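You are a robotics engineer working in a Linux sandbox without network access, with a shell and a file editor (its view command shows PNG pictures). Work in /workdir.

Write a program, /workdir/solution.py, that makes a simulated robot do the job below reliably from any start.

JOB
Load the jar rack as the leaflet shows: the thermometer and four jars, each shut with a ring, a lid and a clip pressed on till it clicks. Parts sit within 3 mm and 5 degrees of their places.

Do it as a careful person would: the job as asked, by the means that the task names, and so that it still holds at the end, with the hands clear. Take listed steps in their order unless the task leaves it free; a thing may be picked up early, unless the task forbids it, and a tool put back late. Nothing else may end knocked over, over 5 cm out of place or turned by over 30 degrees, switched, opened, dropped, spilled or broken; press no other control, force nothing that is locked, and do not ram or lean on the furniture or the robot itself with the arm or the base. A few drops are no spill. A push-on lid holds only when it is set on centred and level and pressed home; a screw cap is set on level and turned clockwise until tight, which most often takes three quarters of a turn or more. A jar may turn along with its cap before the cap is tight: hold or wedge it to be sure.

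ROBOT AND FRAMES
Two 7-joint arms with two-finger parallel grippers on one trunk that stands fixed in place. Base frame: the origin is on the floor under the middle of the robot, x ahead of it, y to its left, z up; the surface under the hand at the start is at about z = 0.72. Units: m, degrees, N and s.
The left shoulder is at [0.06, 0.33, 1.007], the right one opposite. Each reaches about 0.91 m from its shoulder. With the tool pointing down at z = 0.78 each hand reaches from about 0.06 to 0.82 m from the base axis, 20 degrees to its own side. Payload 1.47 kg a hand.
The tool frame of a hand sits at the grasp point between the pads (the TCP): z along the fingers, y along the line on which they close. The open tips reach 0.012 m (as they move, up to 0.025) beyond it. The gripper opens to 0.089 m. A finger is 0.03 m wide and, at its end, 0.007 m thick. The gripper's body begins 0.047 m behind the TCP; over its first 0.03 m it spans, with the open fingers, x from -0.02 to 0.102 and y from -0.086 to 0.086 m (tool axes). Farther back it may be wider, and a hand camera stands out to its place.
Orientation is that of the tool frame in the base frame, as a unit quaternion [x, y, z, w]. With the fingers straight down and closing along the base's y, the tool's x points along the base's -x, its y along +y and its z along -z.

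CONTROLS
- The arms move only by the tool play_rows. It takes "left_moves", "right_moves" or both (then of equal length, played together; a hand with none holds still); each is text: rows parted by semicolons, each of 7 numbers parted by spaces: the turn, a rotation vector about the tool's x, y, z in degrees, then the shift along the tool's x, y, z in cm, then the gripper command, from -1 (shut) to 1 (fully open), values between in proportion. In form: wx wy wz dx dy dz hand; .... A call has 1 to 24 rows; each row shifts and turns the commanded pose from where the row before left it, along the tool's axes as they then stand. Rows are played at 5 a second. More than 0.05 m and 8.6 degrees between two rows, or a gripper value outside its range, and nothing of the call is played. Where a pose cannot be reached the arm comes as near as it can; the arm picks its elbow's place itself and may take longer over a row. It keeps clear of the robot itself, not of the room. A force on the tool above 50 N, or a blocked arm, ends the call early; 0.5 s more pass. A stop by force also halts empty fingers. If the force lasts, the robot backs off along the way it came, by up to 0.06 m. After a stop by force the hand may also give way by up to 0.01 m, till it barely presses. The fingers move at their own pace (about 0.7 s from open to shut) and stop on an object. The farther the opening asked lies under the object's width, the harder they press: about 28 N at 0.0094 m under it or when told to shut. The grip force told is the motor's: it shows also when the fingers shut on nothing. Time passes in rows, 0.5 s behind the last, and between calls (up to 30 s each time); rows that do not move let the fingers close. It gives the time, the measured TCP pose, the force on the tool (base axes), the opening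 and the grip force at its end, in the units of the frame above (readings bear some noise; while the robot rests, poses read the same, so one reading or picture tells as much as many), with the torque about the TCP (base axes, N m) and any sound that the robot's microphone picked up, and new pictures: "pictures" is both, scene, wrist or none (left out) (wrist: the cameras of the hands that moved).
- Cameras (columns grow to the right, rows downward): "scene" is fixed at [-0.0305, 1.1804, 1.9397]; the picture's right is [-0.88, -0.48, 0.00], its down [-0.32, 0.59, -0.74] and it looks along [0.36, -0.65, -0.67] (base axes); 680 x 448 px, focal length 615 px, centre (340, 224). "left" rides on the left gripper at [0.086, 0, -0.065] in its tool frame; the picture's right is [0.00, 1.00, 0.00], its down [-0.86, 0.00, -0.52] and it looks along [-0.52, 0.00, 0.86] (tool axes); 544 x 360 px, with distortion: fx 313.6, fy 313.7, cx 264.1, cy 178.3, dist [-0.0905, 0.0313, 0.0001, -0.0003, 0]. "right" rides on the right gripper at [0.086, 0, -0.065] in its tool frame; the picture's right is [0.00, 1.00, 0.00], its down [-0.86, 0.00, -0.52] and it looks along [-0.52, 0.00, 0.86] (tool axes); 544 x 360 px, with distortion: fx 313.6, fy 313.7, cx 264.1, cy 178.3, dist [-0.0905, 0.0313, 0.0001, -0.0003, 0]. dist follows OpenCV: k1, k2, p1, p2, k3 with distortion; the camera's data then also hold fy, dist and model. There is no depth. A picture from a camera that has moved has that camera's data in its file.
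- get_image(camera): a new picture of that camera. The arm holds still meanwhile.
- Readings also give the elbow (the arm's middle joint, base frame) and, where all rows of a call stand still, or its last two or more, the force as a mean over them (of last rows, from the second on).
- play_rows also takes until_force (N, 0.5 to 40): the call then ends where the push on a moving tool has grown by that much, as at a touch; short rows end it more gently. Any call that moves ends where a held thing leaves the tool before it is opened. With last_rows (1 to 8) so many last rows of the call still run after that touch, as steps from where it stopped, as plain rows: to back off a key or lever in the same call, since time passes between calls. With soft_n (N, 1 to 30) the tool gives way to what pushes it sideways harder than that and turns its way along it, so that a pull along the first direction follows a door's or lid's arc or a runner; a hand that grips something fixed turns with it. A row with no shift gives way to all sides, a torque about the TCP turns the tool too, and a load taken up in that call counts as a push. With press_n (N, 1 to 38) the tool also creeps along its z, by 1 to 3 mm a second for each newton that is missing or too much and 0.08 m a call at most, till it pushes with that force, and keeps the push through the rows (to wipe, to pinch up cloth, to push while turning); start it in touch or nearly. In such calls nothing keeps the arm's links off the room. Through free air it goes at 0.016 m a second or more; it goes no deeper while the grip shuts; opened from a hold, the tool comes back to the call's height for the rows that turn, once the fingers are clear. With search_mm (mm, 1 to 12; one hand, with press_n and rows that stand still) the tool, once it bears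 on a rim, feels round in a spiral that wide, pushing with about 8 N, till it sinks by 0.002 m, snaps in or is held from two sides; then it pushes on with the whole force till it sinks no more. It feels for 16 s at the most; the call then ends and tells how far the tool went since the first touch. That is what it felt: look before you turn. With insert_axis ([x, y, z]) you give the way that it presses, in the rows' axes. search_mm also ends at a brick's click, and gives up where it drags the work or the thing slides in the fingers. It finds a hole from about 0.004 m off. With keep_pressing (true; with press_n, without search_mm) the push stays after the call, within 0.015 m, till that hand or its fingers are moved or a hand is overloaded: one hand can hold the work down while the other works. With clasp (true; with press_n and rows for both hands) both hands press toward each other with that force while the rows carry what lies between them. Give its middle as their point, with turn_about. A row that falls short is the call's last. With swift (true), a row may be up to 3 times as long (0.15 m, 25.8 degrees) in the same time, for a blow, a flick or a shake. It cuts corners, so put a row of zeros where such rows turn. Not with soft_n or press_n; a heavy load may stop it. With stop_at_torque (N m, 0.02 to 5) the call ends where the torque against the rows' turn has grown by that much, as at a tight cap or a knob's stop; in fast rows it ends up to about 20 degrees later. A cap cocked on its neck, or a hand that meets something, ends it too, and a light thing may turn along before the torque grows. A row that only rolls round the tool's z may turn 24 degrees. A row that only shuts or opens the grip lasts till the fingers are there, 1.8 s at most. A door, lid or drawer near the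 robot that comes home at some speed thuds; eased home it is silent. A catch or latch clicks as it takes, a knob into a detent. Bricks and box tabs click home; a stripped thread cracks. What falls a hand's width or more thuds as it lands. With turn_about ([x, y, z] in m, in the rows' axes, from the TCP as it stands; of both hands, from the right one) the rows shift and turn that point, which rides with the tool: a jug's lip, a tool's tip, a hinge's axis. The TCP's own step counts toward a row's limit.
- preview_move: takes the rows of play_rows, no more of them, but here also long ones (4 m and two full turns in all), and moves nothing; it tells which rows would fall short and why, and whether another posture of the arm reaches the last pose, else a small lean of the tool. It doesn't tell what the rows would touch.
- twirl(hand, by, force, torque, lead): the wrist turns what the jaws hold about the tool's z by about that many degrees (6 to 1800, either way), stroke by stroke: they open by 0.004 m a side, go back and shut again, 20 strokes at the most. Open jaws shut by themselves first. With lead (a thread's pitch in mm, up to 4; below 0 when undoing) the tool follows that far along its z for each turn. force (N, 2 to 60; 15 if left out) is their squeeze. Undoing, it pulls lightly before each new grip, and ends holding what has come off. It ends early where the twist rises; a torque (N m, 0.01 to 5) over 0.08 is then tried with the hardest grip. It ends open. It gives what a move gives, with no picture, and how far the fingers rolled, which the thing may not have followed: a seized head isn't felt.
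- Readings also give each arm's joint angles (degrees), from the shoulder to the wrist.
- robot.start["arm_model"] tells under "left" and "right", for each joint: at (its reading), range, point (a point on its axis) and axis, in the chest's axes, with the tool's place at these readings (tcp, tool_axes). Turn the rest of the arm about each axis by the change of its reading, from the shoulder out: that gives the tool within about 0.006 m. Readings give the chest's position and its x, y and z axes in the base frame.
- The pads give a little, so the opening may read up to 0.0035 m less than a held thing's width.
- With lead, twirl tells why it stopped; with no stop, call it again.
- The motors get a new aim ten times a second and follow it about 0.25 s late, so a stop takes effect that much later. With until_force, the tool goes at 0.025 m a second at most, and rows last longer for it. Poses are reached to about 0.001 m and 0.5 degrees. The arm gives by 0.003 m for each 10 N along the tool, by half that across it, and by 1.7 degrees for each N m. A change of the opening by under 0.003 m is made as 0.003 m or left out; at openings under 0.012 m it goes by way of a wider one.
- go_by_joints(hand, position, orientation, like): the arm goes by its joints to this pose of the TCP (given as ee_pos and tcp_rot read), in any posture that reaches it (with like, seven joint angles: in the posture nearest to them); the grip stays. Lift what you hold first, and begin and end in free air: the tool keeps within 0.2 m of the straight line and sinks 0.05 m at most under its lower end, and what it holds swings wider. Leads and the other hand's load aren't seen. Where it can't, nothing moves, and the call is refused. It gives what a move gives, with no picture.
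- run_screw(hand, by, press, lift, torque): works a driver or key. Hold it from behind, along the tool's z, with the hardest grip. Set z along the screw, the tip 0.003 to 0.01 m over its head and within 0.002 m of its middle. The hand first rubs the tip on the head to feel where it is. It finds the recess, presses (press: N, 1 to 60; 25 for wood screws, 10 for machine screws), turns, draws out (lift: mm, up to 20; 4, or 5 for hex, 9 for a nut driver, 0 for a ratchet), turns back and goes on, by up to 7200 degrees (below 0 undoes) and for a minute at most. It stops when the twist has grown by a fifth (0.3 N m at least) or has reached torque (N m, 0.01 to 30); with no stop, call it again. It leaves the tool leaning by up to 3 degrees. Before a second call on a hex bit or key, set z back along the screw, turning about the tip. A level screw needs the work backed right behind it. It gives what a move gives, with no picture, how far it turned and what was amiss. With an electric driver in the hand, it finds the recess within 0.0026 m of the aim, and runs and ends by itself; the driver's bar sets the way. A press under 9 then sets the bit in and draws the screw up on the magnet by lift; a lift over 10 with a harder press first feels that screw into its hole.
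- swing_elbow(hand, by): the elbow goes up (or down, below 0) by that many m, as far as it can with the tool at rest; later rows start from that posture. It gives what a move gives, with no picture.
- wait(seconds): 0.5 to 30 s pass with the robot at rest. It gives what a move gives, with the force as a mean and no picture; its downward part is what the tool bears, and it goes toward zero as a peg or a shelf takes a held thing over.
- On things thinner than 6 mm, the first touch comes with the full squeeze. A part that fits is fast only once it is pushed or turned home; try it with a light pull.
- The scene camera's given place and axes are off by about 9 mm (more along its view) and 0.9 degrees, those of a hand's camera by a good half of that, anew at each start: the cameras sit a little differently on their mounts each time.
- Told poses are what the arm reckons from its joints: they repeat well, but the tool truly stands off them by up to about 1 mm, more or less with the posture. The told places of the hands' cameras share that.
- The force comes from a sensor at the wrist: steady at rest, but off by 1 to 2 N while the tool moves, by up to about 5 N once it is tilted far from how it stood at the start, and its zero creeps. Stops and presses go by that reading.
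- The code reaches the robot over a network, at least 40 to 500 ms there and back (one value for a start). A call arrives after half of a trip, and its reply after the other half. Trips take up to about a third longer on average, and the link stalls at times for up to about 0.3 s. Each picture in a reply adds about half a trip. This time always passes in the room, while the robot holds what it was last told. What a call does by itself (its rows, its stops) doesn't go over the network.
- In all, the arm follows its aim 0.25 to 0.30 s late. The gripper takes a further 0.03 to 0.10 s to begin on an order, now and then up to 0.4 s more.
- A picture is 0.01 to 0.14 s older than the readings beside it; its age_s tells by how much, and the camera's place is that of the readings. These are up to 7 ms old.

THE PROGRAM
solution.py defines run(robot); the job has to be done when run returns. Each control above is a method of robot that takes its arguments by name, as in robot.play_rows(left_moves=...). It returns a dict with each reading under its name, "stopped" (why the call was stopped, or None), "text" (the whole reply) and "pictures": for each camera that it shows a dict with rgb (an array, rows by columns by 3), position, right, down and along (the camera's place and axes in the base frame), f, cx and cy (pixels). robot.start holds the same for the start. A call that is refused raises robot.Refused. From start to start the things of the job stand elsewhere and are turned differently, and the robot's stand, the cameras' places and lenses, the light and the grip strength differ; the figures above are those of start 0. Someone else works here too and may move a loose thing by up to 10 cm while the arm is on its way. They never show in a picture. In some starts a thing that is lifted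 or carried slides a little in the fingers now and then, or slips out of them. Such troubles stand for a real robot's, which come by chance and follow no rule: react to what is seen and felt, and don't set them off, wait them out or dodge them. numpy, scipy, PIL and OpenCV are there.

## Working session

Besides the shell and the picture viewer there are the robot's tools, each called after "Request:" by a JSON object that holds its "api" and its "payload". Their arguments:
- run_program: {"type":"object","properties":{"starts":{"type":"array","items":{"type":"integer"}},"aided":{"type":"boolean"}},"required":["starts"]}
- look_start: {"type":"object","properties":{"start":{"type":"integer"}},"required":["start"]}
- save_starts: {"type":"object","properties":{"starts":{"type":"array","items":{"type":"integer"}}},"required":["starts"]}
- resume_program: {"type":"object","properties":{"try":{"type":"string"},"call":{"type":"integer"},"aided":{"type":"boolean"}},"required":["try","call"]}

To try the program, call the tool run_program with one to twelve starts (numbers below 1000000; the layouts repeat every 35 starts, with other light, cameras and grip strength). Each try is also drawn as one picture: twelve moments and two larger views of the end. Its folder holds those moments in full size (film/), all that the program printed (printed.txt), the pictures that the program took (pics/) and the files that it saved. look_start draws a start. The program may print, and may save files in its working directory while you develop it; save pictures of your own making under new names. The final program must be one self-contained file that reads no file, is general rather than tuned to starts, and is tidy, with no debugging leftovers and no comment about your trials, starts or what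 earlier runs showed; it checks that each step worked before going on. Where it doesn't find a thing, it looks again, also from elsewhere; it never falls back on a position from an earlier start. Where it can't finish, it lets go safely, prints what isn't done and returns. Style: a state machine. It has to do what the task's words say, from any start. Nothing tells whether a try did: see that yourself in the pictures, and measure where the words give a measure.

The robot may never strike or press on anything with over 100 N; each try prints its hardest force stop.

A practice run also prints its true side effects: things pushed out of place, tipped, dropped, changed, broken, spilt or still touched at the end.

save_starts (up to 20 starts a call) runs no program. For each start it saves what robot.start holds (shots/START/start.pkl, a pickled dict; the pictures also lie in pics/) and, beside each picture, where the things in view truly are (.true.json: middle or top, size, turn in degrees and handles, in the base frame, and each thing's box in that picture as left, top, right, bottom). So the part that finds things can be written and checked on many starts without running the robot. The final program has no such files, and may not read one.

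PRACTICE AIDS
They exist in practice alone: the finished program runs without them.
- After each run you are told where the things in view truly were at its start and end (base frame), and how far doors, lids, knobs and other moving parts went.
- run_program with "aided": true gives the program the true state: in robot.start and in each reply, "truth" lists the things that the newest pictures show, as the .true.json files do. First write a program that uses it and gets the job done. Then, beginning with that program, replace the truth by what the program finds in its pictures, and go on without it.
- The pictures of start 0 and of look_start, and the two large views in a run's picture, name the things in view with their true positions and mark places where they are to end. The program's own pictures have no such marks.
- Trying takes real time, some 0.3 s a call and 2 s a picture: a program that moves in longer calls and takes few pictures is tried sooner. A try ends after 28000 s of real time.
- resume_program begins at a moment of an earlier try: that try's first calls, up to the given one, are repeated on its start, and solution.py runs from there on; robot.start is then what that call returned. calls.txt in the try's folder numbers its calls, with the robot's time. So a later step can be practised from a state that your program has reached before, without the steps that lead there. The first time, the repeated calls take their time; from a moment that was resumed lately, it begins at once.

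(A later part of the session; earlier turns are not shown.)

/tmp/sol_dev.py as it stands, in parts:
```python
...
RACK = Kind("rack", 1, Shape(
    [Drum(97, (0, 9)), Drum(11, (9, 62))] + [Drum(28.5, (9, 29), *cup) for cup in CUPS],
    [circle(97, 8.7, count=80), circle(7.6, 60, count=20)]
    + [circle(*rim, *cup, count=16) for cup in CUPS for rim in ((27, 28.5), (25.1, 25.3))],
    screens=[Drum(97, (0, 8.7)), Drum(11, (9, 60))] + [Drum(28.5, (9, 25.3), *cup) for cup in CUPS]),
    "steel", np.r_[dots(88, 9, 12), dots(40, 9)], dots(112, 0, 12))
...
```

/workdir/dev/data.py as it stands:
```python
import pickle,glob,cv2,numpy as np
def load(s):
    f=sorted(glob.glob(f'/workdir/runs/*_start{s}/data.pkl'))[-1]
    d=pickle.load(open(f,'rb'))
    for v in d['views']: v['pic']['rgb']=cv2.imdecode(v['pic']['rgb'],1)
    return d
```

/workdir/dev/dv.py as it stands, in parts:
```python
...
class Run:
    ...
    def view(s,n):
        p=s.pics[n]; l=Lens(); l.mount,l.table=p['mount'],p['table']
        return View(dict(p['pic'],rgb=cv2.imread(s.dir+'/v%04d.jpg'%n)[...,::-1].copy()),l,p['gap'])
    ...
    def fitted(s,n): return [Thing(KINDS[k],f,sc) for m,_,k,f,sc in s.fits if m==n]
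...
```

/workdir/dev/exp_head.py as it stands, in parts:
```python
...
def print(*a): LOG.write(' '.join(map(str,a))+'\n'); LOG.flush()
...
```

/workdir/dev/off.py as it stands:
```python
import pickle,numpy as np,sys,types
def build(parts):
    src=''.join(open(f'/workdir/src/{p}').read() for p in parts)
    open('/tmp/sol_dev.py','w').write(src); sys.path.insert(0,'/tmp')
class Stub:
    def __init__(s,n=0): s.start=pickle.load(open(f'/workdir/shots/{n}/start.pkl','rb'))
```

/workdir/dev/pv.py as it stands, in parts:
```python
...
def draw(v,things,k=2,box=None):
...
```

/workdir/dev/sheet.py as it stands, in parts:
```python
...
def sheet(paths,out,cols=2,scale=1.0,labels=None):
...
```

```bash
cd /workdir && cat src/g_job.py
```

```text
# ---------------------------------------------------------------- what is where

SEAT_HEIGHTS = {JAR: 0.049, RING: 0.0805, LID: 0.089, CLIP: 0.090, THERMOMETER: 0.078}
TUBE = len(CUPS)
JAR_TOP = BOARD + 0.08


class Bench:
    """What is known of the table: the furniture, the loose parts, and the stack of parts on each seat of the rack.

    Hints are where parts may be. One with a score was glimpsed there; one without is a place to search round.
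    """

    def __init__(self):
        self.furniture, self.loose, self.hints = {}, [], []
        self.stacks = [[] for _ in range(TUBE + 1)]
        self.clutter = TABLE + 0.28

    @property
    def seated(self):
        return sum(self.stacks, [])

    @property
    def things(self):
        return [*self.furniture.values(), *self.loose, *self.seated]

    def others(self, thing):
        return [other for other in self.things if other is not thing]

    def ground(self, without=None):
        return Ground(self.clutter, self.others(without) + [hint for hint in self.hints if hint.score])

    def airspace(self):
        """The ground for free moves: while jars are loose, one may have been put anywhere."""
        floor = JAR_TOP if self.furniture and self.due is JAR else TABLE
        return Ground(np.maximum(self.ground().height, floor))

    def missing(self, kind):
        return kind.count - sum(thing.kind is kind for thing in self.things)

    def suspect(self, kind, place):
        self.hints.insert(0, Thing(kind, pose(np.eye(3), (*place[:2], BOARD))))

    def weed(self):
        """Drops the hints that known parts account for."""
        self.hints = [hint for hint in self.hints if self.missing(hint.kind) and not (
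            hint.score and any(np.linalg.norm(hint.place - thing.place) < 0.02 for thing in self.loose))]

    def seat_frame(self, kind, seat):
        """Where a part belongs. The rack's x is kept on the side of its square that lies nearest to the base's y."""
        rack, stack = self.furniture[RACK].frame, self.stacks[seat]
        middle = apply(rack, np.c_[np.r_[CUPS, [[0, 0]]] / 1000, np.zeros(TUBE + 1)])[seat]
        if stack:
            middle = stack[-1 if kind is CLIP else 0].place
        return pose(rack[:3, :3], (*middle[:2], TABLE + SEAT_HEIGHTS[kind]))

    def open_seats(self, kind):
        level, seats = (0, [TUBE]) if kind is THERMOMETER else (PARTS.index(kind), range(TUBE))
        return {seat: self.seat_frame(kind, seat) for seat in seats if len(self.stacks[seat]) == level}

    @property
    def due(self):
        """The kind of part whose turn it is."""
        return next((kind for kind in PARTS if self.open_seats(kind)), None)

    def adopt(self, thing, views):
        """Notes a part that was found: as seated if it lies on an open seat, or else as loose."""
        for seat, frame in self.open_seats(thing.kind).items():
            if np.linalg.norm(thing.place - place_of(frame)) < 0.01:
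                seated = lies_at(thing.kind, frame, views, self.things, SEATED)
                if seated:
                    return self.stacks[seat].append(seated)
        return self.loose.append(thing)

    def move_rack(self, frame):
        rack = self.furniture[RACK]
        frame = nearest_turn(frame, 90, rack.frame[:3, 0])
        for thing in self.seated:
            thing.frame = frame @ np.linalg.inv(rack.frame) @ thing.frame
        rack.frame = frame


# ---------------------------------------------------------------- moving and looking

TOUCH = 4.0
SEATED = 0.0025
SURVEY_SPOTS = (((0.52, 0.33, 1.21), (0.62, 0.28, TABLE), 0), ((0.76, 0.33, 1.20), (0.68, 0.28, TABLE), 0),
                ((0.66, 0.06, 1.20), (0.69, 0.08, TABLE), -15))


def nearest_turn(frame, step, heading):
    """The frame, turned about its z by the multiple of a step that brings its x nearest to a heading."""
    return max(frame @ pose(headings(step), 0 * Z), key=lambda option: option[:3, 0] @ heading)


def hovering(tool):
    return shifted(backed_off(tool), (HOVER - 0.02) * Z)


class Body:
    """Both arms with their cameras. One works while the other is parked; the load is posed in the tool's frame."""

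    def __init__(self, robot, bench):
        self.robot, self.bench = robot, bench
        self.arms = [Arm(robot, side) for side in ("left", "right")]
        self.lenses = {arm: Lens() for arm in self.arms}
        self.parked = set()
        self.load = None

    def play(self, arm, *goals, **options):
        """As Arm.play, but a stop is trouble, unless it is the touch that was asked for."""
        stopped = arm.play(goals, **options)
        if stopped and "left the tool" in stopped:
            self.lose_load(arm)
        if stopped and "until_force" not in options:
            raise Trouble(f"a move was {stopped}")
        return bool(stopped)

    def lose_load(self, arm):
        kind, self.load = self.load.kind, None
        self.bench.suspect(kind, place_of(arm.measured))
        raise Trouble(f"the {kind.name} slipped out of the fingers")

    def park(self, arm):
        if arm not in self.parked:
            self.sweep(arm, pose(turn(Z, arm.outward * 40 * DEG) @ FINGERS_DOWN, (0.32, arm.outward * 0.56, 1.10)))
            self.parked.add(arm)

    def travel(self, arm, goal):
        for other in self.arms:
            if other is not arm:
                self.park(other)
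        self.parked.discard(arm)
        self.sweep(arm, goal)

    def sweep(self, arm, goal):
        """Takes the tool to a pose, high enough over everything on the way."""
        way = arm.route(goal)
        points = [part[0] for part in hand_cloud(arm.gap, 0.0)]
        points += [apply(self.load.frame, self.load.kind.shape.skin)] if self.load else []
        need = -self.bench.airspace().clearance(way, [(np.concatenate(points), 0.02, 0.02)])
        steps = np.arange(len(way))
        lift = np.maximum(need - 0.02 * np.abs(steps - steps[:, None]), 0).max(1) * (len(way) > 2)
        self.play(arm, *shifted(way, lift[:, None] * Z)[int(lift[0] < 0.002):], goal, step=0.048, rest=1)
        posture = arm.solve(goal[None])[0]
        droop = arm.forward(posture)[1][0, 3, 2] - arm.read("elbow")[2]
        if droop > 0.03:
            arm.reading = self.robot.swing_elbow(hand=arm.side, by=float(droop))
        if np.linalg.norm(place_of(arm.measured - goal)) > 0.006 or angle_between(arm.measured, goal) > 3 * DEG:
            above = shifted(goal, max(TABLE + 0.3 - goal[2, 3], 0) * Z)
            arm.play([shifted(arm.aim, place_of(above - goal))])
            arm.jump(above, posture[0])
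            self.play(arm, goal, rest=1)

    def look(self, arm):
        picture = self.robot.get_image(camera=arm.side)["pictures"][arm.side]
        return View(picture, self.lenses[arm], float(arm.read("finger_gap")))

    def look_at(self, point, distance, count=2, arms=None):
        """Pictures of a point from well apart, by the arm that gets there most easily."""
        heading, bearing, rise = (grid(range(0, 360, 30), range(0, 360, 30), (48, 60, 72, 88)) * DEG).T
        ways = np.c_[np.cos(rise) * np.cos(bearing), np.cos(rise) * np.sin(bearing), np.sin(rise)]
        tools = tool_for_view(point + distance * ways, point, heading)
        ground, airspace = self.bench.ground(), self.bench.airspace()
        sight = point + 0.01 * Z + np.arange(0.05, distance, 0.01)[:, None] * ways[:, None]
        cost = 0.1 * np.sum(ground.under(sight, 0.009) > sight[..., 2], 1) + np.abs(rise - 60 * DEG)
        cost += 1 + tools[:, 2, 2]
        cost[airspace.clearance(tools, [(part[0], 0.02, 0.015) for part in hand_cloud(FULL_GAP, 0.0)]) < 0] = np.inf
        options = {arm: ground.strain(arm, tools) for arm in arms or self.arms}
        arm = min(options, key=lambda arm: np.sort(cost + options[arm][1])[8] + 0.3 * (arm in self.parked))
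        (q, strain), views = options[arm], []
        for _ in range(count):
            total = cost + strain + 0.4 * np.abs(q - arm.joints).max(1)
            if not np.isfinite(total.min()):
                break
            self.travel(arm, tools[np.argmin(total)])
            views.append(self.look(arm))
            cost = cost + 4 * ramp(ways @ ways[np.argmin(total)], np.cos(50 * DEG), 1)
        return views

    def lower(self, arm, desired, view, beyond=0.0):
        """Goes down to a pose as seen in the view, and beyond it, till a touch.

        Returns whether there was a touch, and the height that is left over the pose.
        """
        goal = pose(arm.aim[:3, :3] @ view.tool[:3, :3].T @ desired[:3, :3], place_of(desired + arm.aim - view.tool))
        entry = backed_off(goal)
        self.play(arm, shifted(entry, (arm.aim[2, 3] - entry[2, 3]) * Z), rest=1)
        sag = arm.aim[2, 3] - arm.measured[2, 3]
        creep = [backed_off(goal, by) for by in spaced(-beyond, 0.006, 0.002)[::-1]]
        touched = self.play(arm, entry, *creep, step=0.01, until_force=TOUCH)
        return touched, arm.measured[2, 3] + sag - goal[2, 3]

    def rise(self, arm):
        self.play(arm, backed_off(arm.aim), hovering(arm.aim), step=0.015, rest=1)

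    def open_round(self, arm, tool, width):
        """Opens the fingers round a thing as widely as is handy and as there is room for."""
        ground = self.bench.ground()
        slack = next((slack for slack in SLACKS if ground.room_to_grip(tool[None], width, slack)[0] > 0), SLACKS[-1])
        arm.play(gap=width + 2 * slack, rest=1)

    def let_go(self, arm, width):
        self.load = None
        self.open_round(arm, arm.aim, width)
        self.rise(arm)
        arm.play(gap=FULL_GAP, rest=1)

    @staticmethod
    def pinch_lightly(arm, width):
        """Feels for the opening at which the pads just hold a rubber ring; a harder grip squeezes it out."""
        gap = width - 0.002
        for _ in range(7):
            arm.play(gap=gap, rest=2)
            force = arm.read("grip_force")
            if 0.3 < force < 0.95:
                return
            arm.play(gap=gap + 0.006)
            gap += (force - 0.6) / 3000 if force > 0.15 else -0.0004
        raise Trouble("no light grip on the ring")

    @staticmethod
    def press(arm):
        """Pushes down harder and harder till something clicks."""
        start, rest = arm.aim, arm.read("ft_force")
        for _ in range(8):
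            stopped = arm.play([shifted(arm.aim, -0.004 * Z)], step=0.002)
            clicked = "snap" in arm.reading["text"]
            if clicked or stopped or np.linalg.norm(arm.read("ft_force") - rest) > 36:
                break
        arm.play([shifted(start, (arm.measured[2, 3] - start[2, 3]) * Z)], step=0.005, rest=1)
        return clicked


# ---------------------------------------------------------------- the state machine

class Job:
    """Each state is a method that returns the next one."""
    MOST_TROUBLES, MOST_MOVES, MOST_SURVEYS = 40, 70, 7

    def __init__(self, robot):
        self.bench = Bench()
        self.body = Body(robot, self.bench)
        self.move, self.failures, self.combed = None, [], set()
        self.troubles = self.streak = self.moves = self.surveys = 0

    def run(self):
        state = self.survey
        while state:
            try:
                state = state()
            except (Trouble, self.body.robot.Refused) as trouble:
                print(f"Trouble: {trouble}.")
                self.troubles, self.streak = self.troubles + 1, self.streak + 1
                state = self.recover if self.troubles < self.MOST_TROUBLES + 5 else None
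        undone = [kind.name for kind in PARTS if sum(part.kind is kind for part in self.bench.seated) < kind.count]
        print(f"Not done: {', '.join(undone)}." if undone else "The rack is loaded.")

    def survey(self):
        """Looks over the whole table from high up, each time from a little elsewhere."""
        body, bench = self.body, self.bench
        if self.surveys == self.MOST_SURVEYS:
            return self.finish
        aside = 0.03 * (self.surveys % 4) * np.array([-1, (-1) ** self.surveys, 0])
        self.surveys, self.streak = self.surveys + 1, 0
        views, close_ups = {arm: [] for arm in body.arms}, {}
        for arm, lens in body.lenses.items():
            mirror = np.array([1, arm.outward, 1])
            for eye, target, heading in SURVEY_SPOTS:
                body.travel(arm, tool_for_view(eye * mirror + aside, target * mirror, heading * arm.outward * DEG))
                views[arm].append(body.look(arm))
            if not bench.furniture:
                arm.play(gap=0.03, rest=2)
                close_ups[arm] = [views[arm][-1], body.look(arm)]
                arm.play(gap=FULL_GAP)
                learn_table(lens, views[arm])
                find_mount(lens, close_ups[arm])
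        high, furniture = sum(views.values(), []), {}
        for kind in FURNITURE:
            furniture[kind] = find_furniture(kind, high, furniture.values())
        if any(thing.score < kind.sure for kind, thing in furniture.items()):
            return self.survey
        if bench.furniture:
            bench.move_rack(furniture.pop(RACK).frame)
        else:
            furniture[RACK].frame = nearest_turn(furniture[RACK].frame, 90, Y)
        bench.furniture.update(furniture)
        bench.loose, bench.hints, bench.clutter = [], [], TABLE + 0.15
        for arm in reversed(close_ups):
            around_rack = body.look_at(bench.furniture[RACK].place, 0.33, 3, [arm])
            calibrate(body.lenses[arm], close_ups[arm], views[arm] + around_rack,
                      [bench.furniture[kind] for kind in (RACK, JAR_BOARD, LID_BOARD)])
        return partial(self.sort_out, high)

    def sort_out(self, views):
        """Takes what is plain to see for known, and notes the rest for a closer look."""
        bench = self.bench
        for kind in filter(bench.missing, PARTS):
            for thing in find_parts(kind, Planes(views, (0.62, 0), (0.33, 0.66)), bench.things)[:2 * kind.count + 1]:
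                plain = kind.spins and tilt_of(thing.frame) < 0.01 and thing.score > 1.3 * kind.sure
                if plain and bench.missing(kind) and apart(thing.place, bench.furniture[RACK].place) > 0.1:
                    bench.loose.append(thing)
                else:
                    bench.hints.append(thing)
        bench.weed()
        bench.clutter = find_clutter(views, bench.things + bench.hints)
        return self.choose

    def choose(self):
        """Picks the next part, its grip and where it goes; or else, where to look."""
        bench, kind = self.bench, self.bench.due
        bench.weed()
        if kind is None or self.troubles >= self.MOST_TROUBLES or self.moves >= self.MOST_MOVES:
            return self.finish
        if self.streak >= 4:
            return self.survey
        hint = next((hint for hint in bench.hints if hint.kind is kind), None)
        if hint:
            return partial(self.inspect, hint)
        things = [thing for thing in bench.loose if thing.kind is kind]
        self.move = things and plan_move(things, bench.open_seats(kind), self.body.arms, bench.ground, self.failures)
        if self.move:
            self.moves += 1
            return self.grasp
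        if things and bench.hints:
            return partial(self.inspect, bench.hints[0])
        return self.comb if bench.missing(kind) and (kind, self.surveys) not in self.combed else self.survey

    def comb(self):
        """Lays out a search from close by, starting at the board that the missing kind came on."""
        bench, kind = self.bench, self.bench.due
        self.combed.add((kind, self.surveys))
        home = bench.furniture[LID_BOARD if kind in (LID, CLIP) else JAR_BOARD].frame
        spots = apply(home, grid((-0.09, 0.09), (-0.13, 0.08), [0]))
        spots = np.r_[spots, grid((0.4, 0.6, 0.8), around(0.5, 0.25), [0])[:15 * (self.surveys > 1)]]
        for spot in sorted(spots, key=lambda spot: -apart(spot, apply(home, -0.1 * Y[None])[0])):
            bench.suspect(kind, spot)
        return self.choose

    def inspect(self, hint):
        """Takes a close look at a place where a part may be."""
        bench, kind = self.bench, hint.kind
        views = self.body.look_at(hint.place, 0.2 if hint.score else 0.27)
        bench.hints.remove(hint)
        reach = 0.03 if hint.score else 0.15
        found = views and find_parts(kind, Planes(views, hint.place, (reach, reach)), bench.things)
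        if not hint.score:
            bench.hints[:0] = found[:bench.missing(kind) + 1]
        elif found:
            thing = refit(kind, found[0].frame, views, bench.things, tips=[0] if kind.spins else TIPS)
            if thing.score > kind.sure * (1 if kind.spins or self.combed else 1.3):
                bench.adopt(thing, views)
        return self.choose

    def grasp(self):
        """Looks at the part from just above, goes down round it and lifts it."""
        body, bench, move = self.body, self.bench, self.move
        arm, kind, width = move.arm, move.thing.kind, move.hold.width / 1000
        body.travel(arm, hovering(move.source @ move.grip))
        view = body.look(arm)
        bench.loose.remove(move.thing)
        bench.suspect(kind, move.thing.place)
        seen = narrow(kind, move.source[None], [view], 0.004, FLAT * looseness(kind), bench.things)
        if seen.score < 0.8 * kind.sure or apart(seen.place, move.thing.place) > 0.006:
            raise Trouble(f"the {kind.name} is not where it was")
        move.source = spun_like(seen, move.source)
        tool = move.source @ move.grip
        self.failures.append(tool)
        body.open_round(arm, tool, width)
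        tight = bench.ground().room_to_grip(tool[None], width, SLACKS[-1])[0] < 0.002
        touched, left = body.lower(arm, tool, view, beyond=0.005 * tight)
        if left > 0.003:
            raise Trouble(f"the fingers met something on their way down to the {kind.name}")
        if touched:
            body.play(arm, shifted(arm.aim, (tip_depth(width) - tip_depth(arm.gap) + 0.0007) * Z))
        if kind is RING:
            body.pinch_lightly(arm, width)
        else:
            arm.play(gap=max(width - 0.0095, 0), rest=2)
        if not -0.006 < arm.read("finger_gap") - width < 0.004:
            raise Trouble(f"the fingers did not close on the {kind.name}")
        bench.hints.pop(0)
        body.load = Thing(kind, np.linalg.inv(move.grip))
        body.rise(arm)
        self.failures.pop()
        return self.carry

    def carry(self, tries=2):
        """Brings the part over its place, and measures both there till the way down is known."""
        body, move = self.body, self.move
        arm, kind = move.arm, move.thing.kind
        tool = tool_for_load(body.load, shifted(move.target, kind.drop * Z), move.target @ move.grip)
        for _ in range(4):
            body.travel(arm, hovering(tool))
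            view = body.look(arm)
            load = measure_load(body.load, view)
            if arm.read("finger_gap") < move.hold.width / 1000 - 0.007:
                body.lose_load(arm)
            if not load:
                raise Trouble(f"the {kind.name} is not to be seen in the fingers")
            body.load = load
            if move.seat is not None:
                self.measure_seat(move.seat, view)
                move.target = nearest_turn(self.bench.seat_frame(kind, move.seat), 180, move.target[:3, 0])
            former, tool = tool, tool_for_load(load, shifted(move.target, kind.drop * Z), tool)
            if apart(place_of(tool), place_of(former)) < 0.005 and angle_between(tool, former) < 4 * DEG:
                return partial(self.put, tool, view, tries)
        raise Trouble(f"the {kind.name} keeps shifting in the fingers")

    def measure_seat(self, seat, view):
        bench, load = self.bench, self.body.load
        held = [Thing(load.kind, view.tool @ load.frame)]
        rack = bench.furniture[RACK]
        seen = narrow(RACK, rack.frame[None], [view], 0.004, FLAT * looseness(RACK), bench.others(rack) + held)
        if seen.score > 0.6 * RACK.sure:
            bench.move_rack(seen.frame)
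        elif not bench.stacks[seat]:
            self.streak += 4
            raise Trouble("the rack is not where it was")
        for thing in bench.stacks[seat][-2 if load.kind is LID else -1:]:
            seen = narrow(thing.kind, thing.frame[None], [view], 0.003, FLAT * looseness(thing.kind),
                          bench.others(thing) + held)
            if seen.score < 0.5 * thing.kind.sure or apart(seen.place, thing.place) > 0.005:
                raise Trouble(f"the {thing.kind.name} is not on its seat")
            thing.frame = seen.frame

    def put(self, tool, view, tries):
        """Sets the part down till it bears, presses a clip home, and lets go."""
        body, move = self.body, self.move
        arm, kind = move.arm, move.thing.kind
        left = body.lower(arm, tool, view, beyond=0.0 if kind.drop else 0.006)[1]
        snaps = kind is CLIP and move.seat is not None
        if left > (0.005 if snaps else 0.003) or snaps and not body.press(arm):
            body.rise(arm)
            if tries > 1:
                return partial(self.carry, tries - 1)
            self.failures.append(tool)
            raise Trouble(f"the {kind.name} did not go home")
        self.bench.suspect(kind, place_of(move.target))
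        body.let_go(arm, move.hold.width / 1000)
        return self.verify

    def verify(self):
        """Looks whether the part lies as it was set down."""
        bench, move = self.bench, self.move
        kind, view = move.thing.kind, self.body.look(move.arm)
        thing = lies_at(kind, move.target, [view], bench.things, 0.01 if move.seat is None else SEATED)
        if not thing:
            raise Trouble(f"the {kind.name} does not lie as it should")
        bench.hints.pop(0)
        (bench.loose if move.seat is None else bench.stacks[move.seat]).append(thing)
        self.streak = 0
        return self.choose

    def recover(self):
        """Sets down what the hand holds where it came from, and gets clear."""
        body, move = self.body, self.move
        if body.load:
            tool = tool_for_load(body.load, move.source, move.source @ move.grip)
            body.travel(move.arm, hovering(tool))
            body.lower(move.arm, tool, body.look(move.arm), beyond=0.006)
            self.bench.suspect(body.load.kind, place_of(move.source))
        if move and move.arm.gap < FULL_GAP:
            body.let_go(move.arm, move.hold.width / 1000)
        return self.choose if self.bench.furniture else self.survey

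    def finish(self):
        for arm in self.body.arms:
            self.body.park(arm)


def run(robot):
    Job(robot).run()
```

```bash
cd /workdir && cat dev/wrap.py dev/mk.py dev/dv.py dev/lg dev/r dev/ed.py dev/prof.py; ls dev runs
```

```text
# ======== dev wrapper (not part of the final program)
import pickle, time as _time, traceback
_LOG = open('log.txt', 'w'); _S = dict(n=0, t=0.0, truth=[], job=None, depth=0, cpu=_time.process_time())
_NAMES = {'jar rack': 'rack', 'cherry jar': 'jar', 'rubber sealing ring': 'ring', 'glass jar lid': 'lid', 'preserving thermometer': 'thermometer', 'spring clip': 'clip'}
np.set_printoptions(precision=1, suppress=True, linewidth=200)
def _log(*a): _LOG.write(' '.join(map(str, a)) + '\n'); _LOG.flush()
def _desc(t):
    if t is None: return 'None'
    s = '%s %.2f (%.1f %.1f %.1f) t%.1f' % (t.kind.name[:5], t.score, *(1000 * t.place), tilt_of(t.frame) / DEG)
    if not t.kind.spins: s += ' y%.1f' % (np.arctan2(t.frame[1, 0], t.frame[0, 0]) / DEG)
    tr = [x for x in _S['truth'] if _NAMES.get(x['name']) == t.kind.name and apart(x['centre'], t.place) < .02 and abs(x['centre'][2] - t.place[2]) < .04]
    if tr: s += ' ERR %s t%s y%s' % (1000 * (t.place - tr[0]['centre']), tr[0]['tilt'], tr[0]['yaw'])
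    return s
def _wrapfit(name):
    f = globals()[name]
    def g(*a, **k):
        _S['depth'] += name in ('refit', 'find_parts', 'find_furniture')
        try: r = f(*a, **k)
        finally: _S['depth'] -= name in ('refit', 'find_parts', 'find_furniture')
        if _S['depth'] == 0:
            for t in (r[:6] if isinstance(r, list) else [r]):
                _log('    ', name, _desc(t)); _S.setdefault('fits', []).append((_S.get('pic'), name, t.kind.name, t.frame.copy(), t.score))
        return r
    globals()[name] = g
for _n in ('narrow', 'refit', 'find_parts', 'find_furniture'): _wrapfit(_n)
class _Spy:
    def __init__(s, r): s.r = r; s.start = r.start; s.Refused = r.Refused
    def __getattr__(s, name):
        def g(**k):
            _S['n'] += 1
            try: r = getattr(s.r, name)(**k)
            except s.r.Refused as e: _log('  REFUSED', name, e); raise
            _S['t'] = r.get('t', _S['t'])
            if r.get('truth'): _S['truth'] = r['truth']
            if name == 'get_image':
                p = dict(r['pictures'][k['camera']]); _S['pic'] = _S['n']; cv2.imwrite('v%04d.jpg' % _S['n'], p.pop('rgb')[..., ::-1], [1, 95])
                j = _S['job']; arm = [a for a in j.body.arms if a.side == k['camera']][0]; l = j.body.lenses[arm]
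                _S.setdefault('pics', {})[_S['n']] = dict(pic=p, side=arm.side, gap=float(arm.read('finger_gap')), mount=l.mount.copy(), table=l.table, truth=r.get('truth'), aim=arm.aim.copy(), things=[(t.kind.name, t.frame.copy()) for t in j.bench.things], load=j.body.load and (j.body.load.kind.name, j.body.load.frame))
                _log('  #%d look %s' % (_S['n'], arm.side), np.round(arm.joints / DEG).astype(int))
            else:
                side = k.get('hand') or ('left' if 'left_moves' in k else 'right')
                notes = [l for l in r['text'].split('\n') if any(w in l for w in ('heard', 'short', 'left the', 'slid', 'slip'))]
                mv = k.get(side + '_moves', '')
                if name != 'play_rows' or r['stopped'] or notes or 'until_force' in k or _S.get('loud') or float(r[side + '_grip_force']) > .25 and mv.count(';') < 3:
                    _log('  #%d %s %s' % (_S['n'], name, k.get('by', '')), 1000 * np.array(r[side + '_ee_pos']), 'F', np.array(r[side + '_ft_force']), 'gap %.1f/%.2f %.2fN' % (1000 * r[side + '_finger_gap'], (float(mv.split()[-1]) + 1) * 44.45 if mv else 0, r[side + '_grip_force']), (r['stopped'] or '')[:60], *[n[:90] for n in notes])
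            return r
        return g
def _wrapstate(name):
    f = getattr(Job, name)
    def g(self, *a):
        _S['job'] = self
        _log('%s #%d t=%.0f cpu=%.0f' % (name.upper(), _S['n'], _S['t'], _time.process_time() - _S['cpu']))
        try: r = f(self, *a)
        except Trouble as e: _log('  TROUBLE', e); raise
        finally: pickle.dump(dict(pics=_S.get('pics'), fits=_S.get('fits')), open('dev.pkl', 'wb'))
        m = self.move
        if name == 'choose' and m and r == self.grasp:
            tl = lambda f: round(np.arccos(np.clip(-(f @ m.grip)[2, 2], -1, 1)) / DEG * np.sign((f @ m.grip)[2, 0] + 1e-6))
            _log('  MOVE', _desc(m.thing), m.arm.side, 'hold', HOLDS[m.thing.kind].index(m.hold), '%d>%d' % (tl(m.source), tl(m.target)), 'seat', m.seat, 1000 * place_of(m.target), 't%.0f' % (tilt_of(m.target) / DEG), 'held', 1000 * place_of(np.linalg.inv(m.grip)), 'cost %.1f' % m.cost)
        return r
    g.__name__ = name; setattr(Job, name, g)
for _n in _STATES: _wrapstate(_n)
_ml = measure_load
def measure_load(load, view):
    r = _ml(load, view)
    if r: _log('    load', 1000 * r.place, 'change', 1000 * (r.place - load.place), rotvec(r.frame[:3, :3] @ load.frame[:3, :3].T) / DEG)
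    return r
_lower = Body.lower
def _lo(self, *a, **k):
    r = _lower(self, *a, **k); _log('    left', np.round(1000 * r[1], 1), 'touch' * r[0]); return r
Body.lower = _lo
def run(robot):
    try: Job(_Spy(robot)).run()
    except Exception: _log(traceback.format_exc()); print(traceback.format_exc()[-600:])
    _log('END t=%.0f' % _S['t'])
# mk.py [final] : builds solution.py
import sys,glob,re
src=''.join(open(p).read() for p in sorted(glob.glob('/workdir/src/[a-z]_*.py')))
if sys.argv[1:2]!=['final']:
    job=src[src.index('class Job'):]
    states=sorted(set(re.findall(r'(?:return|else|=|partial\() ?self\.(\w+)(?=[ ,\n])',job))&set(re.findall(r'def (\w+)',job)))
    src+='\n_STATES = %r\n'%states+open('/workdir/dev/wrap.py').read()
    for extra in sys.argv[1:]: src+=open('/workdir/dev/'+extra).read()
    print(states)
open('/workdir/solution.py','w').write(src); compile(src,'s','exec')
# load a run's pictures
import sys,os,time,pickle,glob; sys.path.insert(0,'/workdir/dev')
from pv import *
KINDS={k.name:k for k in FURNITURE+PARTS}
class Run:
    def __init__(s,name):
        s.dir=glob.glob('/workdir/runs/%s*'%name)[0]; d=pickle.load(open(s.dir+'/dev.pkl','rb')); s.pics,s.fits=d['pics'],d['fits']
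    def view(s,n):
        p=s.pics[n]; l=Lens(); l.mount,l.table=p['mount'],p['table']
        return View(dict(p['pic'],rgb=cv2.imread(s.dir+'/v%04d.jpg'%n)[...,::-1].copy()),l,p['gap'])
    def things(s,n): return [Thing(KINDS[k],f) for k,f in s.pics[n]['things']]
    def load(s,n):
        l=s.pics[n]['load']; return l and Thing(KINDS[l[0]],l[1])
    def fitted(s,n): return [Thing(KINDS[k],f,sc) for m,_,k,f,sc in s.fits if m==n]
    def truth(s,n,kind,near):
        return min((t for t in s.pics[n]['truth'] if NAMES[t['name']] is kind),key=lambda t:np.linalg.norm(t['centre']-near))
#!/bin/bash
# lg run [from [to]] : compact log between call numbers
python3 - "$@" <<'P'
import sys,re,glob
f=glob.glob('/workdir/runs/%s*/log.txt'%sys.argv[1])[0]; a=int(sys.argv[2]) if len(sys.argv)>2 else 0; b=int(sys.argv[3]) if len(sys.argv)>3 else 1e9
drop=re.compile(sys.argv[4]) if len(sys.argv)>4 else None
n=0
for l in open(f):
    m=re.match(r'\s*(?:[A-Z_]+ )?#(\d+)',l)
    if m: n=int(m.group(1))
    if a<=n<=b and not (drop and drop.search(l)) and not l.startswith('CHOOSE'):
        l=re.sub(r' cpu=\d+| t=\d+','',l); l=re.sub(r'stopped in row \d+ \(\w+ hand\): ','!',l); l=l.replace('play_rows ','').replace('the force on the tool changed','touch').replace('narrow ','')
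        print(re.sub(r' +',' ',l).replace('[ ','[').replace(' ]',']').rstrip()[:170])
P
#!/bin/bash
# run a scratch script (stdin) with the dev helpers
cd /workdir; rm -f out/a.png; (echo "import sys; sys.path.insert(0,'/workdir/dev'); from dv import *"; cat) > /tmp/scratch_$$.py; python /tmp/scratch_$$.py "$@"; rm /tmp/scratch_$$.py
def sub(p,a,b):
    p='/workdir/'+p; s=open(p).read(); assert s.count(a)==1,(s.count(a),a); open(p,'w').write(s.replace(a,b))
from dv import *
def profile(items,R,Zs,k=8,keys=('near','far','flank')):
    """items: (view, frame); mean edge response over the (r,z) half plane"""
    R,Zs=R/1000,Zs/1000; acc={key:[0,0] for key in keys}
    def add(key,v,P,T):
        px,n=v.normals(P,T); g=np.linalg.norm(v.sample(v.smooth,px+.5*n)-v.sample(v.smooth,px-.5*n),axis=-1)/v.sample(v.light,px).clip(1); w=v.sees(px)
        g=g*g/(g*g+.12**2); acc[key][0]=acc[key][0]+g*w; acc[key][1]=acc[key][1]+w
    for v,f in items:
        e=apply(np.linalg.inv(f),v.eye[None])[0]; a0=np.arctan2(e[1],e[0]); d=np.hypot(*e[:2])
        for key,angs in (('near',np.linspace(-1,1,9)),('far',np.pi+np.linspace(-1.2,1.2,9))):
            for a in angs if key in acc else ():
                u=np.array([np.cos(a0+a),np.sin(a0+a),0]); P=R[None,:,None]*u+Zs[:,None,None]*Z
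                add(key,v,apply(f,P.reshape(-1,3)).reshape(P.shape),f[:3,:3]@np.cross(Z,u))
        for side in (-1,1) if 'flank' in acc and d>R.max() else ():
            a=a0+side*np.arccos(R/d); u=np.c_[np.cos(a),np.sin(a),0*a]; P=R[None,:,None]*u+Zs[:,None,None]*Z
            add('flank',v,apply(f,P.reshape(-1,3)).reshape(P.shape),f[:3,2])
    ims=[]; st=(R[1]-R[0])*1000
    for key,(a,n) in acc.items():
        m=a/(n+1e-6); pk=(m==ndimage.maximum_filter(m,int(1.2/st)))&(m>.3); pk[[0,-1]]=0; pk[:,[0,-1]]=0
        print(key,' '.join('(%.1f,%.1f):%.2f'%(1000*R[j],1000*Zs[i],m[i,j]) for i,j in sorted(zip(*np.nonzero(pk)),key=lambda p:-m[p])[:9]))
        im=cv2.applyColorMap(cv2.resize(np.clip(m*255,0,255).astype(np.uint8)[::-1],None,fx=k,fy=k),cv2.COLORMAP_INFERNO)
        for r in range(int(R[0]*1000)+1,int(R[-1]*1000)+1,2): cv2.putText(im,str(r),(int((r-R[0]*1000)/st*k)-5,im.shape[0]-4),0,.35,(255,255,255))
        for z in range(int(Zs[0]*1000)+1,int(Zs[-1]*1000)+1,2): cv2.putText(im,str(z),(0,int((Zs[-1]*1000-z)/st*k)+5),0,.35,(0,255,0))
        ims.append(im)
    return ims
dev:
cal4.npy
cal_m4.pkl
collect1.py
collect2.py
data.py
dv.py
ed.py
exp_head.py
exp_head2.py
geo.py
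geo4.pkl
kin0.py
lg
lib0.py
m1.py
m10.py
m2.py
m3.py
m4.py
m5.py
m6.py
m7.py
m8.py
m9.py
meas.py
mk.py
off.py
par.sh
prof.py
pv.py
r
sheet.py
t1.py
t10.py
t11.py
t12.py
t13.py
t2.py
t3.py
t4.py
t5.py
t6.py
t7.py
t8.py
t9.py
truths.py
wrap.py

runs:
002_start1
004_start0
005_start4
006_start4
007_start12
007_start20
007_start21
007_start4
008_start12
009_start20
009_start4
010_start4
011_start32
011_start4
012_start32
012_start4
013_start20
013_start32
013_start4
014_start35
014_start36
014_start42
015_start39
015_start43
015_start46
015_start47
015_start52
015_start53
015_start55
015_start57
015_start59
015_start60
015_start65
015_start66
016_start35
017_start35
018_start35
018_start43
019_start35
019_start36
019_start42
019_start43
```

```bash
cd /workdir && cat dev/pv.py; dev/lg 019_start42 0 1000 'look|find_parts|rack|F \[' | sed -n 1,220p
```

```text
# perception test helpers
import sys,os,time; sys.path.insert(0,'/workdir/dev')
os.environ['OPENBLAS_NUM_THREADS']='1'
from off import *; build(['a_base.py','b_arm.py','c_view.py','d_kinds.py','e_find.py']+[p for p in ('f_plan.py',) if os.path.exists('/workdir/src/'+p)]); from sol_dev import *
from data import load; from sheet import sheet
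np.set_printoptions(precision=1,suppress=True,linewidth=170); cv2.setNumThreads(1)
ALL=(35,36,42,47,55,60,59,65,43,46,52,53,57,66,39)
NAMES={'jar rack':RACK,'cherry jar':JAR,'rubber sealing ring':RING,'glass jar lid':LID,'preserving thermometer':THERMOMETER,'spring clip':CLIP}
def views(s):
    d=load(s); L={'left':Lens(),'right':Lens()}; V=[]
    for v in d['views']:
        w=View(v['pic'],L[v['side']],v['gap']); w.tag=v['tag']; w.side=v['side']; V.append(w)
    return V,L,d['truth']
def draw(v,things,k=2,box=None):
    im=cv2.resize((255*(v.rgb[...,::-1]/255.)**.8).astype(np.uint8),None,fx=k,fy=k,interpolation=cv2.INTER_CUBIC)
    for t in things:
        P,T,sh=t.kind.shape.outline(t.frame,v.eye)
        for p in (v.project(P[sh])+.5)*k-.5:
            if np.abs(p).max()<5000: cv2.circle(im,tuple((p*16).round().astype(int)),14,(0,255,0),-1,cv2.LINE_AA,4)
        p=(v.project(t.place[None])[0]*k)
        if np.abs(p).max()<5000: cv2.putText(im,'%.2f'%t.score,tuple(p.astype(int)),0,.45,(255,0,255),1)
    return im
def crop(v,things,c,half,size=300):
    k=size/2/(half*v.scale(c)); im=draw(v,things,k); u=(v.project(c[None])[0]+.5)*k
    return cv2.getRectSubPix(im,(size,size),(float(u[0]),float(u[1])))
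def rmout():
    if os.path.exists('/workdir/out/a.png'): os.remove('/workdir/out/a.png')
def calibrated(s):
    V,L,T=views(s); c,fr=pickle.load(open(f'/tmp/cal_{s}.pkl','rb'))
    for k,l in L.items(): l.mount,l.table=c[k]
    return V,[Thing(k,f) for k,f in zip(FURNITURE,fr)],T
def report(found,T,kind):
    tr=[t for t in T if NAMES[t['name']] is kind]; out=[]; used=set()
    for f in found:
        d=[np.linalg.norm(f.place-t['centre']) for t in tr]; i=int(np.argmin(d))
        if d[i]<.025: used.add(i); out.append('%.2f/%.1f/%d'%(f.score,d[i]*1000,round(tilt_of(f.frame)/DEG-tr[i]['tilt'])))
        else: out.append('%.2f@%d,%d,%d,t%d'%(f.score,*(f.place*1000),tilt_of(f.frame)/DEG))
    return ' '.join(out+['MISS%s t%d'%(tr[i]['centre'],tr[i]['tilt']) for i in range(len(tr)) if i not in used])
SURVEY #0
 find_furniture jar b 0.59 (678.3 -327.3 720.0) t0.0 y-179.9
 find_furniture lid b 0.60 (676.6 211.2 720.0) t0.0 y-179.8
 find_furniture leafl 0.70 (502.9 -38.6 720.0) t0.0 y179.3
SORT_OUT #40
 MOVE jar 0.65 (592.7 -414.5 769.0) t0.0 ERR [-0.3 0.5 -0.] t0 y90.0 right hold 0 30>30 seat 2 [788.5 -10.7 769.] t0 held [-13.8 0. 41.8] cost 2.3
GRASP #40
 jar 0.59 (592.7 -414.5 769.0) t0.0 ERR [-0.3 0.5 0.] t0 y90.0
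 left -0.4
CARRY #49
 jar 0.57 (787.7 -9.1 831.9) t0.0 ERR [0.7 0.9 -0.1] t1 y-117.0
 jar 0.58 (787.6 -9.2 831.8) t0.2 ERR [0.6 0.8 -0.2] t1 y-117.0
 load [-17.5 -0. 47.9] change [-3.8 -0. 6.1] [-0. 0. -0.]
PUT #51
 left 0.5 touch
VERIFY #56
 jar 0.58 (789.2 -11.3 769.0) t0.0 ERR [0.2 0.7 0.] t0 y-117.0
 jar 0.64 (786.9 -12.7 768.1) t5.8 ERR [-2.1 -0.7 -0.9] t0 y-117.0
 MOVE jar 0.61 (682.8 -287.4 769.0) t0.0 ERR [-0.2 0.6 -0.] t0 y-45.0 right hold 0 20>20 seat 0 [793.6 -96.7 769.] t0 held [-9.4 0. 43.8] cost 2.2
GRASP #57
 jar 0.59 (682.8 -287.3 769.0) t0.0 ERR [-0.2 0.7 -0.] t0 y-45.0
 left -0.2
CARRY #64
 jar 0.50 (794.0 -96.1 837.9) t0.3 ERR [-0. 0.9 -0.1] t0 y-28.0
 jar 0.53 (794.1 -96.0 838.0) t0.2 ERR [0.1 1. -0.] t0 y-28.0
 load [-8.9 -0.1 43.8] change [0.5 -0.1 0.] [-0. 0. -0.]
PUT #66
 left -0.4 touch
VERIFY #71
 jar 0.55 (793.0 -96.2 769.0) t0.0 ERR [0. 0.8 -0.] t0 y-27.0
 jar 0.59 (792.2 -95.0 769.1) t3.5 ERR [-0.8 2. 0.1] t0 y-27.0
 MOVE jar 0.66 (553.6 -331.5 769.0) t0.0 ERR [-0.4 0.5 -0.] t0 y113.0 right hold 0 10>10 seat 3 [702.6 -15.9 769.] t0 held [-4.8 0. 45.] cost 2.0
GRASP #72
 jar 0.56 (554.0 -331.4 769.0) t0.0 ERR [-0. 0.6 -0.] t0 y113.0
 left -0.2
CARRY #79
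 jar 0.43 (702.8 -14.8 838.0) t0.1 ERR [-0.2 0.2 0.] t0 y133.0
 jar 0.44 (702.8 -14.6 837.9) t0.1 ERR [-0.2 0.4 -0.1] t0 y133.0
 load [-4.7 0.1 44.6] change [0. 0.1 -0.5] [0. -0. 0.]
PUT #81
 left -0.3 touch
VERIFY #86
 jar 0.53 (702.2 -16.3 769.0) t0.0 ERR [0.2 0.7 -0.] t0 y133.0
 jar 0.54 (702.4 -16.1 768.8) t0.8 ERR [0.4 0.9 -0.2] t0 y133.0
 MOVE jar 0.59 (681.6 -450.5 769.0) t0.0 ERR [-0.4 0.5 0.] t0 y44.0 right hold 0 10>10 seat 1 [707.6 -101.9 769.] t0 held [-4.8 0. 45.] cost 2.0
GRASP #87
 jar 0.55 (681.8 -450.6 769.0) t0.0 ERR [-0.2 0.4 -0.] t0 y44.0
 left -0.6
CARRY #95
 jar 0.46 (708.5 -100.9 838.9) t0.2 ERR [0.5 1.1 -0.1] t0 y77.0
 jar 0.46 (708.4 -101.0 838.7) t0.1 ERR [0.4 1. -0.3] t0 y77.0
 load [-4.2 -0. 44.3] change [0.5 -0. -0.8] [-0. -0. -0.]
PUT #97
 left -0.6 touch
VERIFY #102
 jar 0.55 (708.2 -101.6 769.0) t0.0 ERR [0.2 0.4 -0.] t0 y77.0
 jar 0.55 (708.2 -101.5 768.6) t0.5 ERR [0.2 0.5 -0.4] t0 y77.0
 MOVE ring 0.68 (762.5 -424.3 740.5) t0.0 ERR [-0.5 0.7 0.5] t0 y90.0 right hold 0 28>28 seat 2 [789.4 -11.3 800.5] t0 held [-12. 0. 20.] cost 2.7
GRASP #103
 ring 0.79 (763.0 -424.3 740.5) t0.0 ERR [0. 0.7 0.5] t0 y90.0
 left 0.7
 TROUBLE no light grip on the ring
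RECOVER #123
INSPECT #126
INSPECT #131
 refit ring 0.70 (763.6 -423.6 740.5) t0.0 ERR [-0.4 0.4 0.5] t0 y90.0
 MOVE ring 0.70 (763.6 -423.6 740.5) t0.0 ERR [-0.4 0.4 0.5] t0 y90.0 right hold 0 28>28 seat 2 [789.4 -11.3 800.5] t0 held [-12. 0. 20.] cost 2.7
GRASP #136
 ring 0.78 (763.4 -423.2 740.5) t0.0 ERR [-0.6 0.8 0.5] t0 y90.0
 left -0.3
CARRY #145
 ring 0.64 (789.1 -11.2 873.9) t0.3 ERR [0.1 -0.2 -0.1] t0 y49.0
 ring 0.63 (788.9 -11.2 873.3) t1.5 ERR [-0.1 -0.2 -0.7] t0 y49.0
 load [-12.7 0.1 19.4] change [-0.7 0.1 -0.5] [-0. -0. -0.]
 jar 0.38 (789.3 -11.4 769.0) t0.0 ERR [0.3 0.6 -0.] t0 y-117.0
PUT #148
 left 0.9
VERIFY #153
 ring 0.71 (789.5 -11.2 800.5) t0.1 ERR [0.5 0.8 0.5] t0 y49.0
 ring 0.74 (789.5 -11.2 800.5) t1.5 ERR [0.5 0.8 0.5] t0 y49.0
 MOVE ring 0.66 (762.7 -361.2 740.5) t0.0 ERR [-0.3 0.8 0.5] t0 y90.0 right hold 0 21>21 seat 0 [793. -96.9 800.5] t0 held [-12. 0. 20.] cost 2.5
GRASP #154
 ring 0.76 (763.0 -361.3 740.5) t0.0 ERR [-0. 0.7 0.5] t0 y90.0
 left -1.2
CARRY #164
 ring 0.60 (793.4 -96.7 874.0) t0.3 ERR [0.4 0.3 0.] t0 y138.0
 ring 0.62 (793.2 -96.8 873.3) t1.1 ERR [0.2 0.2 -0.7] t0 y138.0
 load [-11.8 -0. 19.] change [0.2 -0. -0.9] [0. -0. 0.]
 jar 0.41 (793.1 -96.4 769.0) t0.0 ERR [0.1 0.6 0.] t0 y-27.0
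PUT #166
 left 0.4
VERIFY #171
 ring 0.69 (792.8 -96.2 800.5) t0.0 ERR [-0.2 0.8 0.5] t0 y139.0
 ring 0.69 (793.0 -96.2 801.0) t1.5 ERR [0. 0.8 1.] t0 y139.0
 MOVE ring 0.69 (762.7 -298.1 740.5) t0.0 ERR [-0.3 0.9 0.5] t0 y90.0 right hold 0 7>7 seat 3 [702.5 -16.2 800.5] t0 held [4. 0. 20.] cost 2.3
GRASP #172
 ring 0.71 (763.1 -298.2 740.5) t0.0 ERR [0.1 0.8 0.5] t0 y90.0
 left -0.3
CARRY #181
 ring 0.66 (703.5 -15.8 873.5) t0.1 ERR [-0.5 0.2 0.5] t0 y63.0
 ring 0.66 (703.4 -15.8 873.3) t0.5 ERR [-0.6 0.2 0.3] t0 y63.0
 load [4.3 0.1 19.8] change [0.3 0.1 -0.1] [-0. -0. -0.]
 jar 0.44 (702.1 -16.1 769.0) t0.0 ERR [0.1 0.9 0.] t0 y133.0
PUT #183
 left 0.1
VERIFY #188
 ring 0.68 (701.6 -15.8 800.5) t0.0 ERR [-0.4 0.2 0.5] t0 y63.0
 ring 0.70 (701.2 -15.9 799.4) t1.4 ERR [-0.8 0.1 -0.6] t0 y63.0
 MOVE ring 0.66 (762.8 -235.2 740.5) t0.0 ERR [-0.2 0.8 0.5] t0 y90.0 right hold 0 7>7 seat 1 [707.9 -101.7 800.5] t0 held [0. 0. 20.] cost 2.1
GRASP #189
 ring 0.73 (763.0 -235.2 740.5) t0.0 ERR [-0. 0.8 0.5] t0 y90.0
 left -0.1
CARRY #198
 ring 0.65 (709.3 -101.3 873.3) t0.2 ERR [0.3 0.7 0.3] t0 y22.0
 ring 0.66 (709.0 -101.1 872.7) t0.7 ERR [0. 0.9 -0.3] t0 y22.0
 load [0.3 0. 19.6] change [0.3 0. -0.4] [0. 0. 0.]
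 jar 0.47 (708.1 -101.6 769.0) t0.0 ERR [0.1 0.4 -0.] t0 y77.0
PUT #201
 left -0.5
VERIFY #206
 ring 0.66 (707.8 -101.0 800.5) t0.0 ERR [-0.2 1. 0.5] t0 y22.0
 ring 0.66 (708.0 -101.2 801.1) t1.0 ERR [0. 0.8 1.1] t0 y22.0
INSPECT #207
 refit lid 0.60 (541.8 269.7 736.0) t16.4 ERR [-0.2 0.7 0.] t17 y3.0
 MOVE lid 0.56 (632.7 122.4 737.0) t0.0 ERR [-0.3 0.4 -0.] t0 y90.0 left hold 0 32>32 seat 2 [789.3 -10.8 809.] t0 held [-10.6 0. 19.7] cost 2.9
GRASP #213
 lid 0.63 (632.5 122.6 737.0) t0.0 ERR [-0.5 0.6 0.] t0 y90.0
 left -0.4
CARRY #220
 lid 0.54 (789.3 -12.2 876.0) t0.1 ERR [0.3 0.8 -0.] t3 y-30.0
 lid 0.62 (789.3 -12.3 876.6) t2.1 ERR [0.3 0.7 0.6] t3 y-30.0
 load [-11.2 -0.1 21.9] change [-0.6 -0.1 2.2] [0. 0. 0.]
 jar 0.13 (789.4 -10.7 769.0) t0.0 ERR [0.4 0.3 0.] t0 y-117.0
 TROUBLE the jar is not on its seat
RECOVER #222
 left 0.8 touch
INSPECT #229
INSPECT #233
 refit lid 0.66 (632.0 122.8 737.0) t0.0 ERR [-0. 0.8 -0.] t0 y86.0
 MOVE lid 0.66 (632.0 122.8 737.0) t0.0 ERR [-0. 0.8 -0.] t0 y86.0 left hold 0 32>32 seat 2 [789.3 -10.8 809.] t0 held [-10.6 0. 19.7] cost 2.9
GRASP #237
 lid 0.62 (631.8 122.0 737.0) t0.0 ERR [-0.2 0. -0.] t0 y86.0
 left -0.5
CARRY #246
 lid 0.60 (788.6 -9.4 879.5) t0.3 ERR [0.6 0.6 0.5] t1 y-169.0
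 lid 0.60 (788.5 -9.4 879.1) t1.0 ERR [0.5 0.6 0.1] t1 y-169.0
 load [-10.4 -0.1 18.5] change [0.2 -0.1 -1.2] [0. 0. 0.]
 jar 0.15 (789.3 -11.2 769.0) t0.0 ERR [0.3 -0.2 0.] t0 y-117.0
 TROUBLE the jar is not on its seat
RECOVER #248
 left 1.1 touch
INSPECT #255
INSPECT #259
 refit lid 0.56 (632.1 122.4 737.0) t0.0 ERR [0.1 0.4 -0.] t0 y86.0
 MOVE lid 0.56 (632.1 122.4 737.0) t0.0 ERR [0.1 0.4 -0.] t0 y86.0 left hold 0 32>32 seat 2 [789.6 -11.2 809.] t0 held [-10.6 0. 19.7] cost 2.9
GRASP #263
 lid 0.60 (631.8 122.8 737.0) t0.0 ERR [-0.2 0.8 0.] t0 y86.0
 left -0.6
CARRY #271
 lid 0.59 (790.7 -11.9 881.2) t0.1 ERR [0.7 0.1 1.2] t1 y-33.0
 lid 0.61 (790.7 -11.9 880.7) t1.5 ERR [0.7 0.1 0.7] t1 y-33.0
 load [-9.9 -0.1 18.8] change [0.7 -0.1 -0.9] [0. 0. 0.]
 jar 0.12 (789.4 -11.2 769.0) t0.0 ERR [0.4 -0.2 0.] t0 y-117.0
 TROUBLE the jar is not on its seat
RECOVER #273
 left 4.1 touch
INSPECT #280
INSPECT #284
 refit lid 0.64 (632.7 121.9 737.0) t0.0 ERR [-0.3 -0.1 0.] t0 y80.0
 MOVE lid 0.64 (632.7 121.9 737.0) t0.0 ERR [-0.3 -0.1 0.] t0 y80.0 left hold 0 32>32 seat 2 [789.6 -11.2 809.] t0 held [-10.6 0. 19.7] cost 2.9
GRASP #288
 lid 0.60 (632.2 121.8 737.0) t0.0 ERR [-0.8 -0.2 -0.] t0 y80.0
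 left 0.0
CARRY #295
 lid 0.56 (790.6 -11.5 878.3) t0.4 ERR [0.6 0.5 1.3] t0 y-36.0
 lid 0.60 (790.5 -11.5 877.6) t2.6 ERR [0.5 0.5 0.6] t0 y-36.0
 load [-10.2 -0.1 19.4] change [0.5 -0.1 -0.4] [0. 0. 0.]
 jar 0.12 (789.7 -10.8 769.0) t0.0 ERR [0.7 0.2 -0.] t0 y-117.0
 TROUBLE the jar is not on its seat
RECOVER #297
 left 1.5 touch
SURVEY #304
 find_furniture jar b 0.61 (677.8 -328.9 720.0) t0.0 y180.0
 find_furniture lid b 0.64 (677.4 210.7 720.0) t0.0 y-179.9
 find_furniture leafl 0.68 (503.4 -38.8 720.0) t0.0 y179.1
SURVEY #320
 find_furniture jar b 0.56 (677.8 -329.2 720.0) t0.0 y180.0
 find_furniture lid b 0.59 (677.2 210.6 720.0) t0.0 y-180.0
 find_furniture leafl 0.71 (503.4 -39.0 720.0) t0.0 y179.2
SURVEY #335
 find_furniture jar b 0.60 (677.7 -329.3 720.0) t0.0 y180.0
 find_furniture lid b 0.58 (677.1 210.9 720.0) t0.0 y-179.9
 find_furniture leafl 0.71 (503.6 -38.9 720.0) t0.0 y179.1
SURVEY #351
 find_furniture jar b 0.61 (677.9 -329.3 720.0) t0.0 y180.0
 find_furniture lid b 0.66 (677.5 210.7 720.0) t0.0 y-179.9
 find_furniture leafl 0.74 (503.1 -39.0 720.0) t0.0 y179.2
SURVEY #368
 find_furniture jar b 0.59 (678.1 -329.0 720.0) t0.0 y-180.0
 find_furniture lid b 0.63 (677.3 210.9 720.0) t0.0 y-179.9
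 find_furniture leafl 0.72 (503.3 -38.8 720.0) t0.0 y179.2
SURVEY #384
 find_furniture jar b 0.57 (677.9 -329.1 720.0) t0.0 y180.0
 find_furniture lid b 0.62 (677.3 210.6 720.0) t0.0 y-179.9
 find_furniture leafl 0.70 (503.5 -39.0 720.0) t0.0 y179.3
SURVEY #399
FINISH #399
END
```

```bash
cd /workdir && dev/r <<'E'
r=Run('019_start42')
ims=[]
for n in sorted(r.pics):
    if n in (221,222,247,248,207):
        v=r.view(n); f=r.fitted(n); print(n,[(t.kind.name,round(t.score,2)) for t in f])
        ims.append(draw(v,[t for t in f if t.kind is not RACK],1.3))
sheet(ims,'out/a.png',2)
E
```

```text
207 [('ring', np.float64(0.66)), ('ring', np.float64(0.66))]
222 [('lid', np.float64(0.54)), ('lid', np.float64(0.62)), ('rack', np.float64(0.17)), ('jar', np.float64(0.13))]
248 [('lid', np.float64(0.6)), ('lid', np.float64(0.6)), ('rack', np.float64(0.19)), ('jar', np.float64(0.15))]
```

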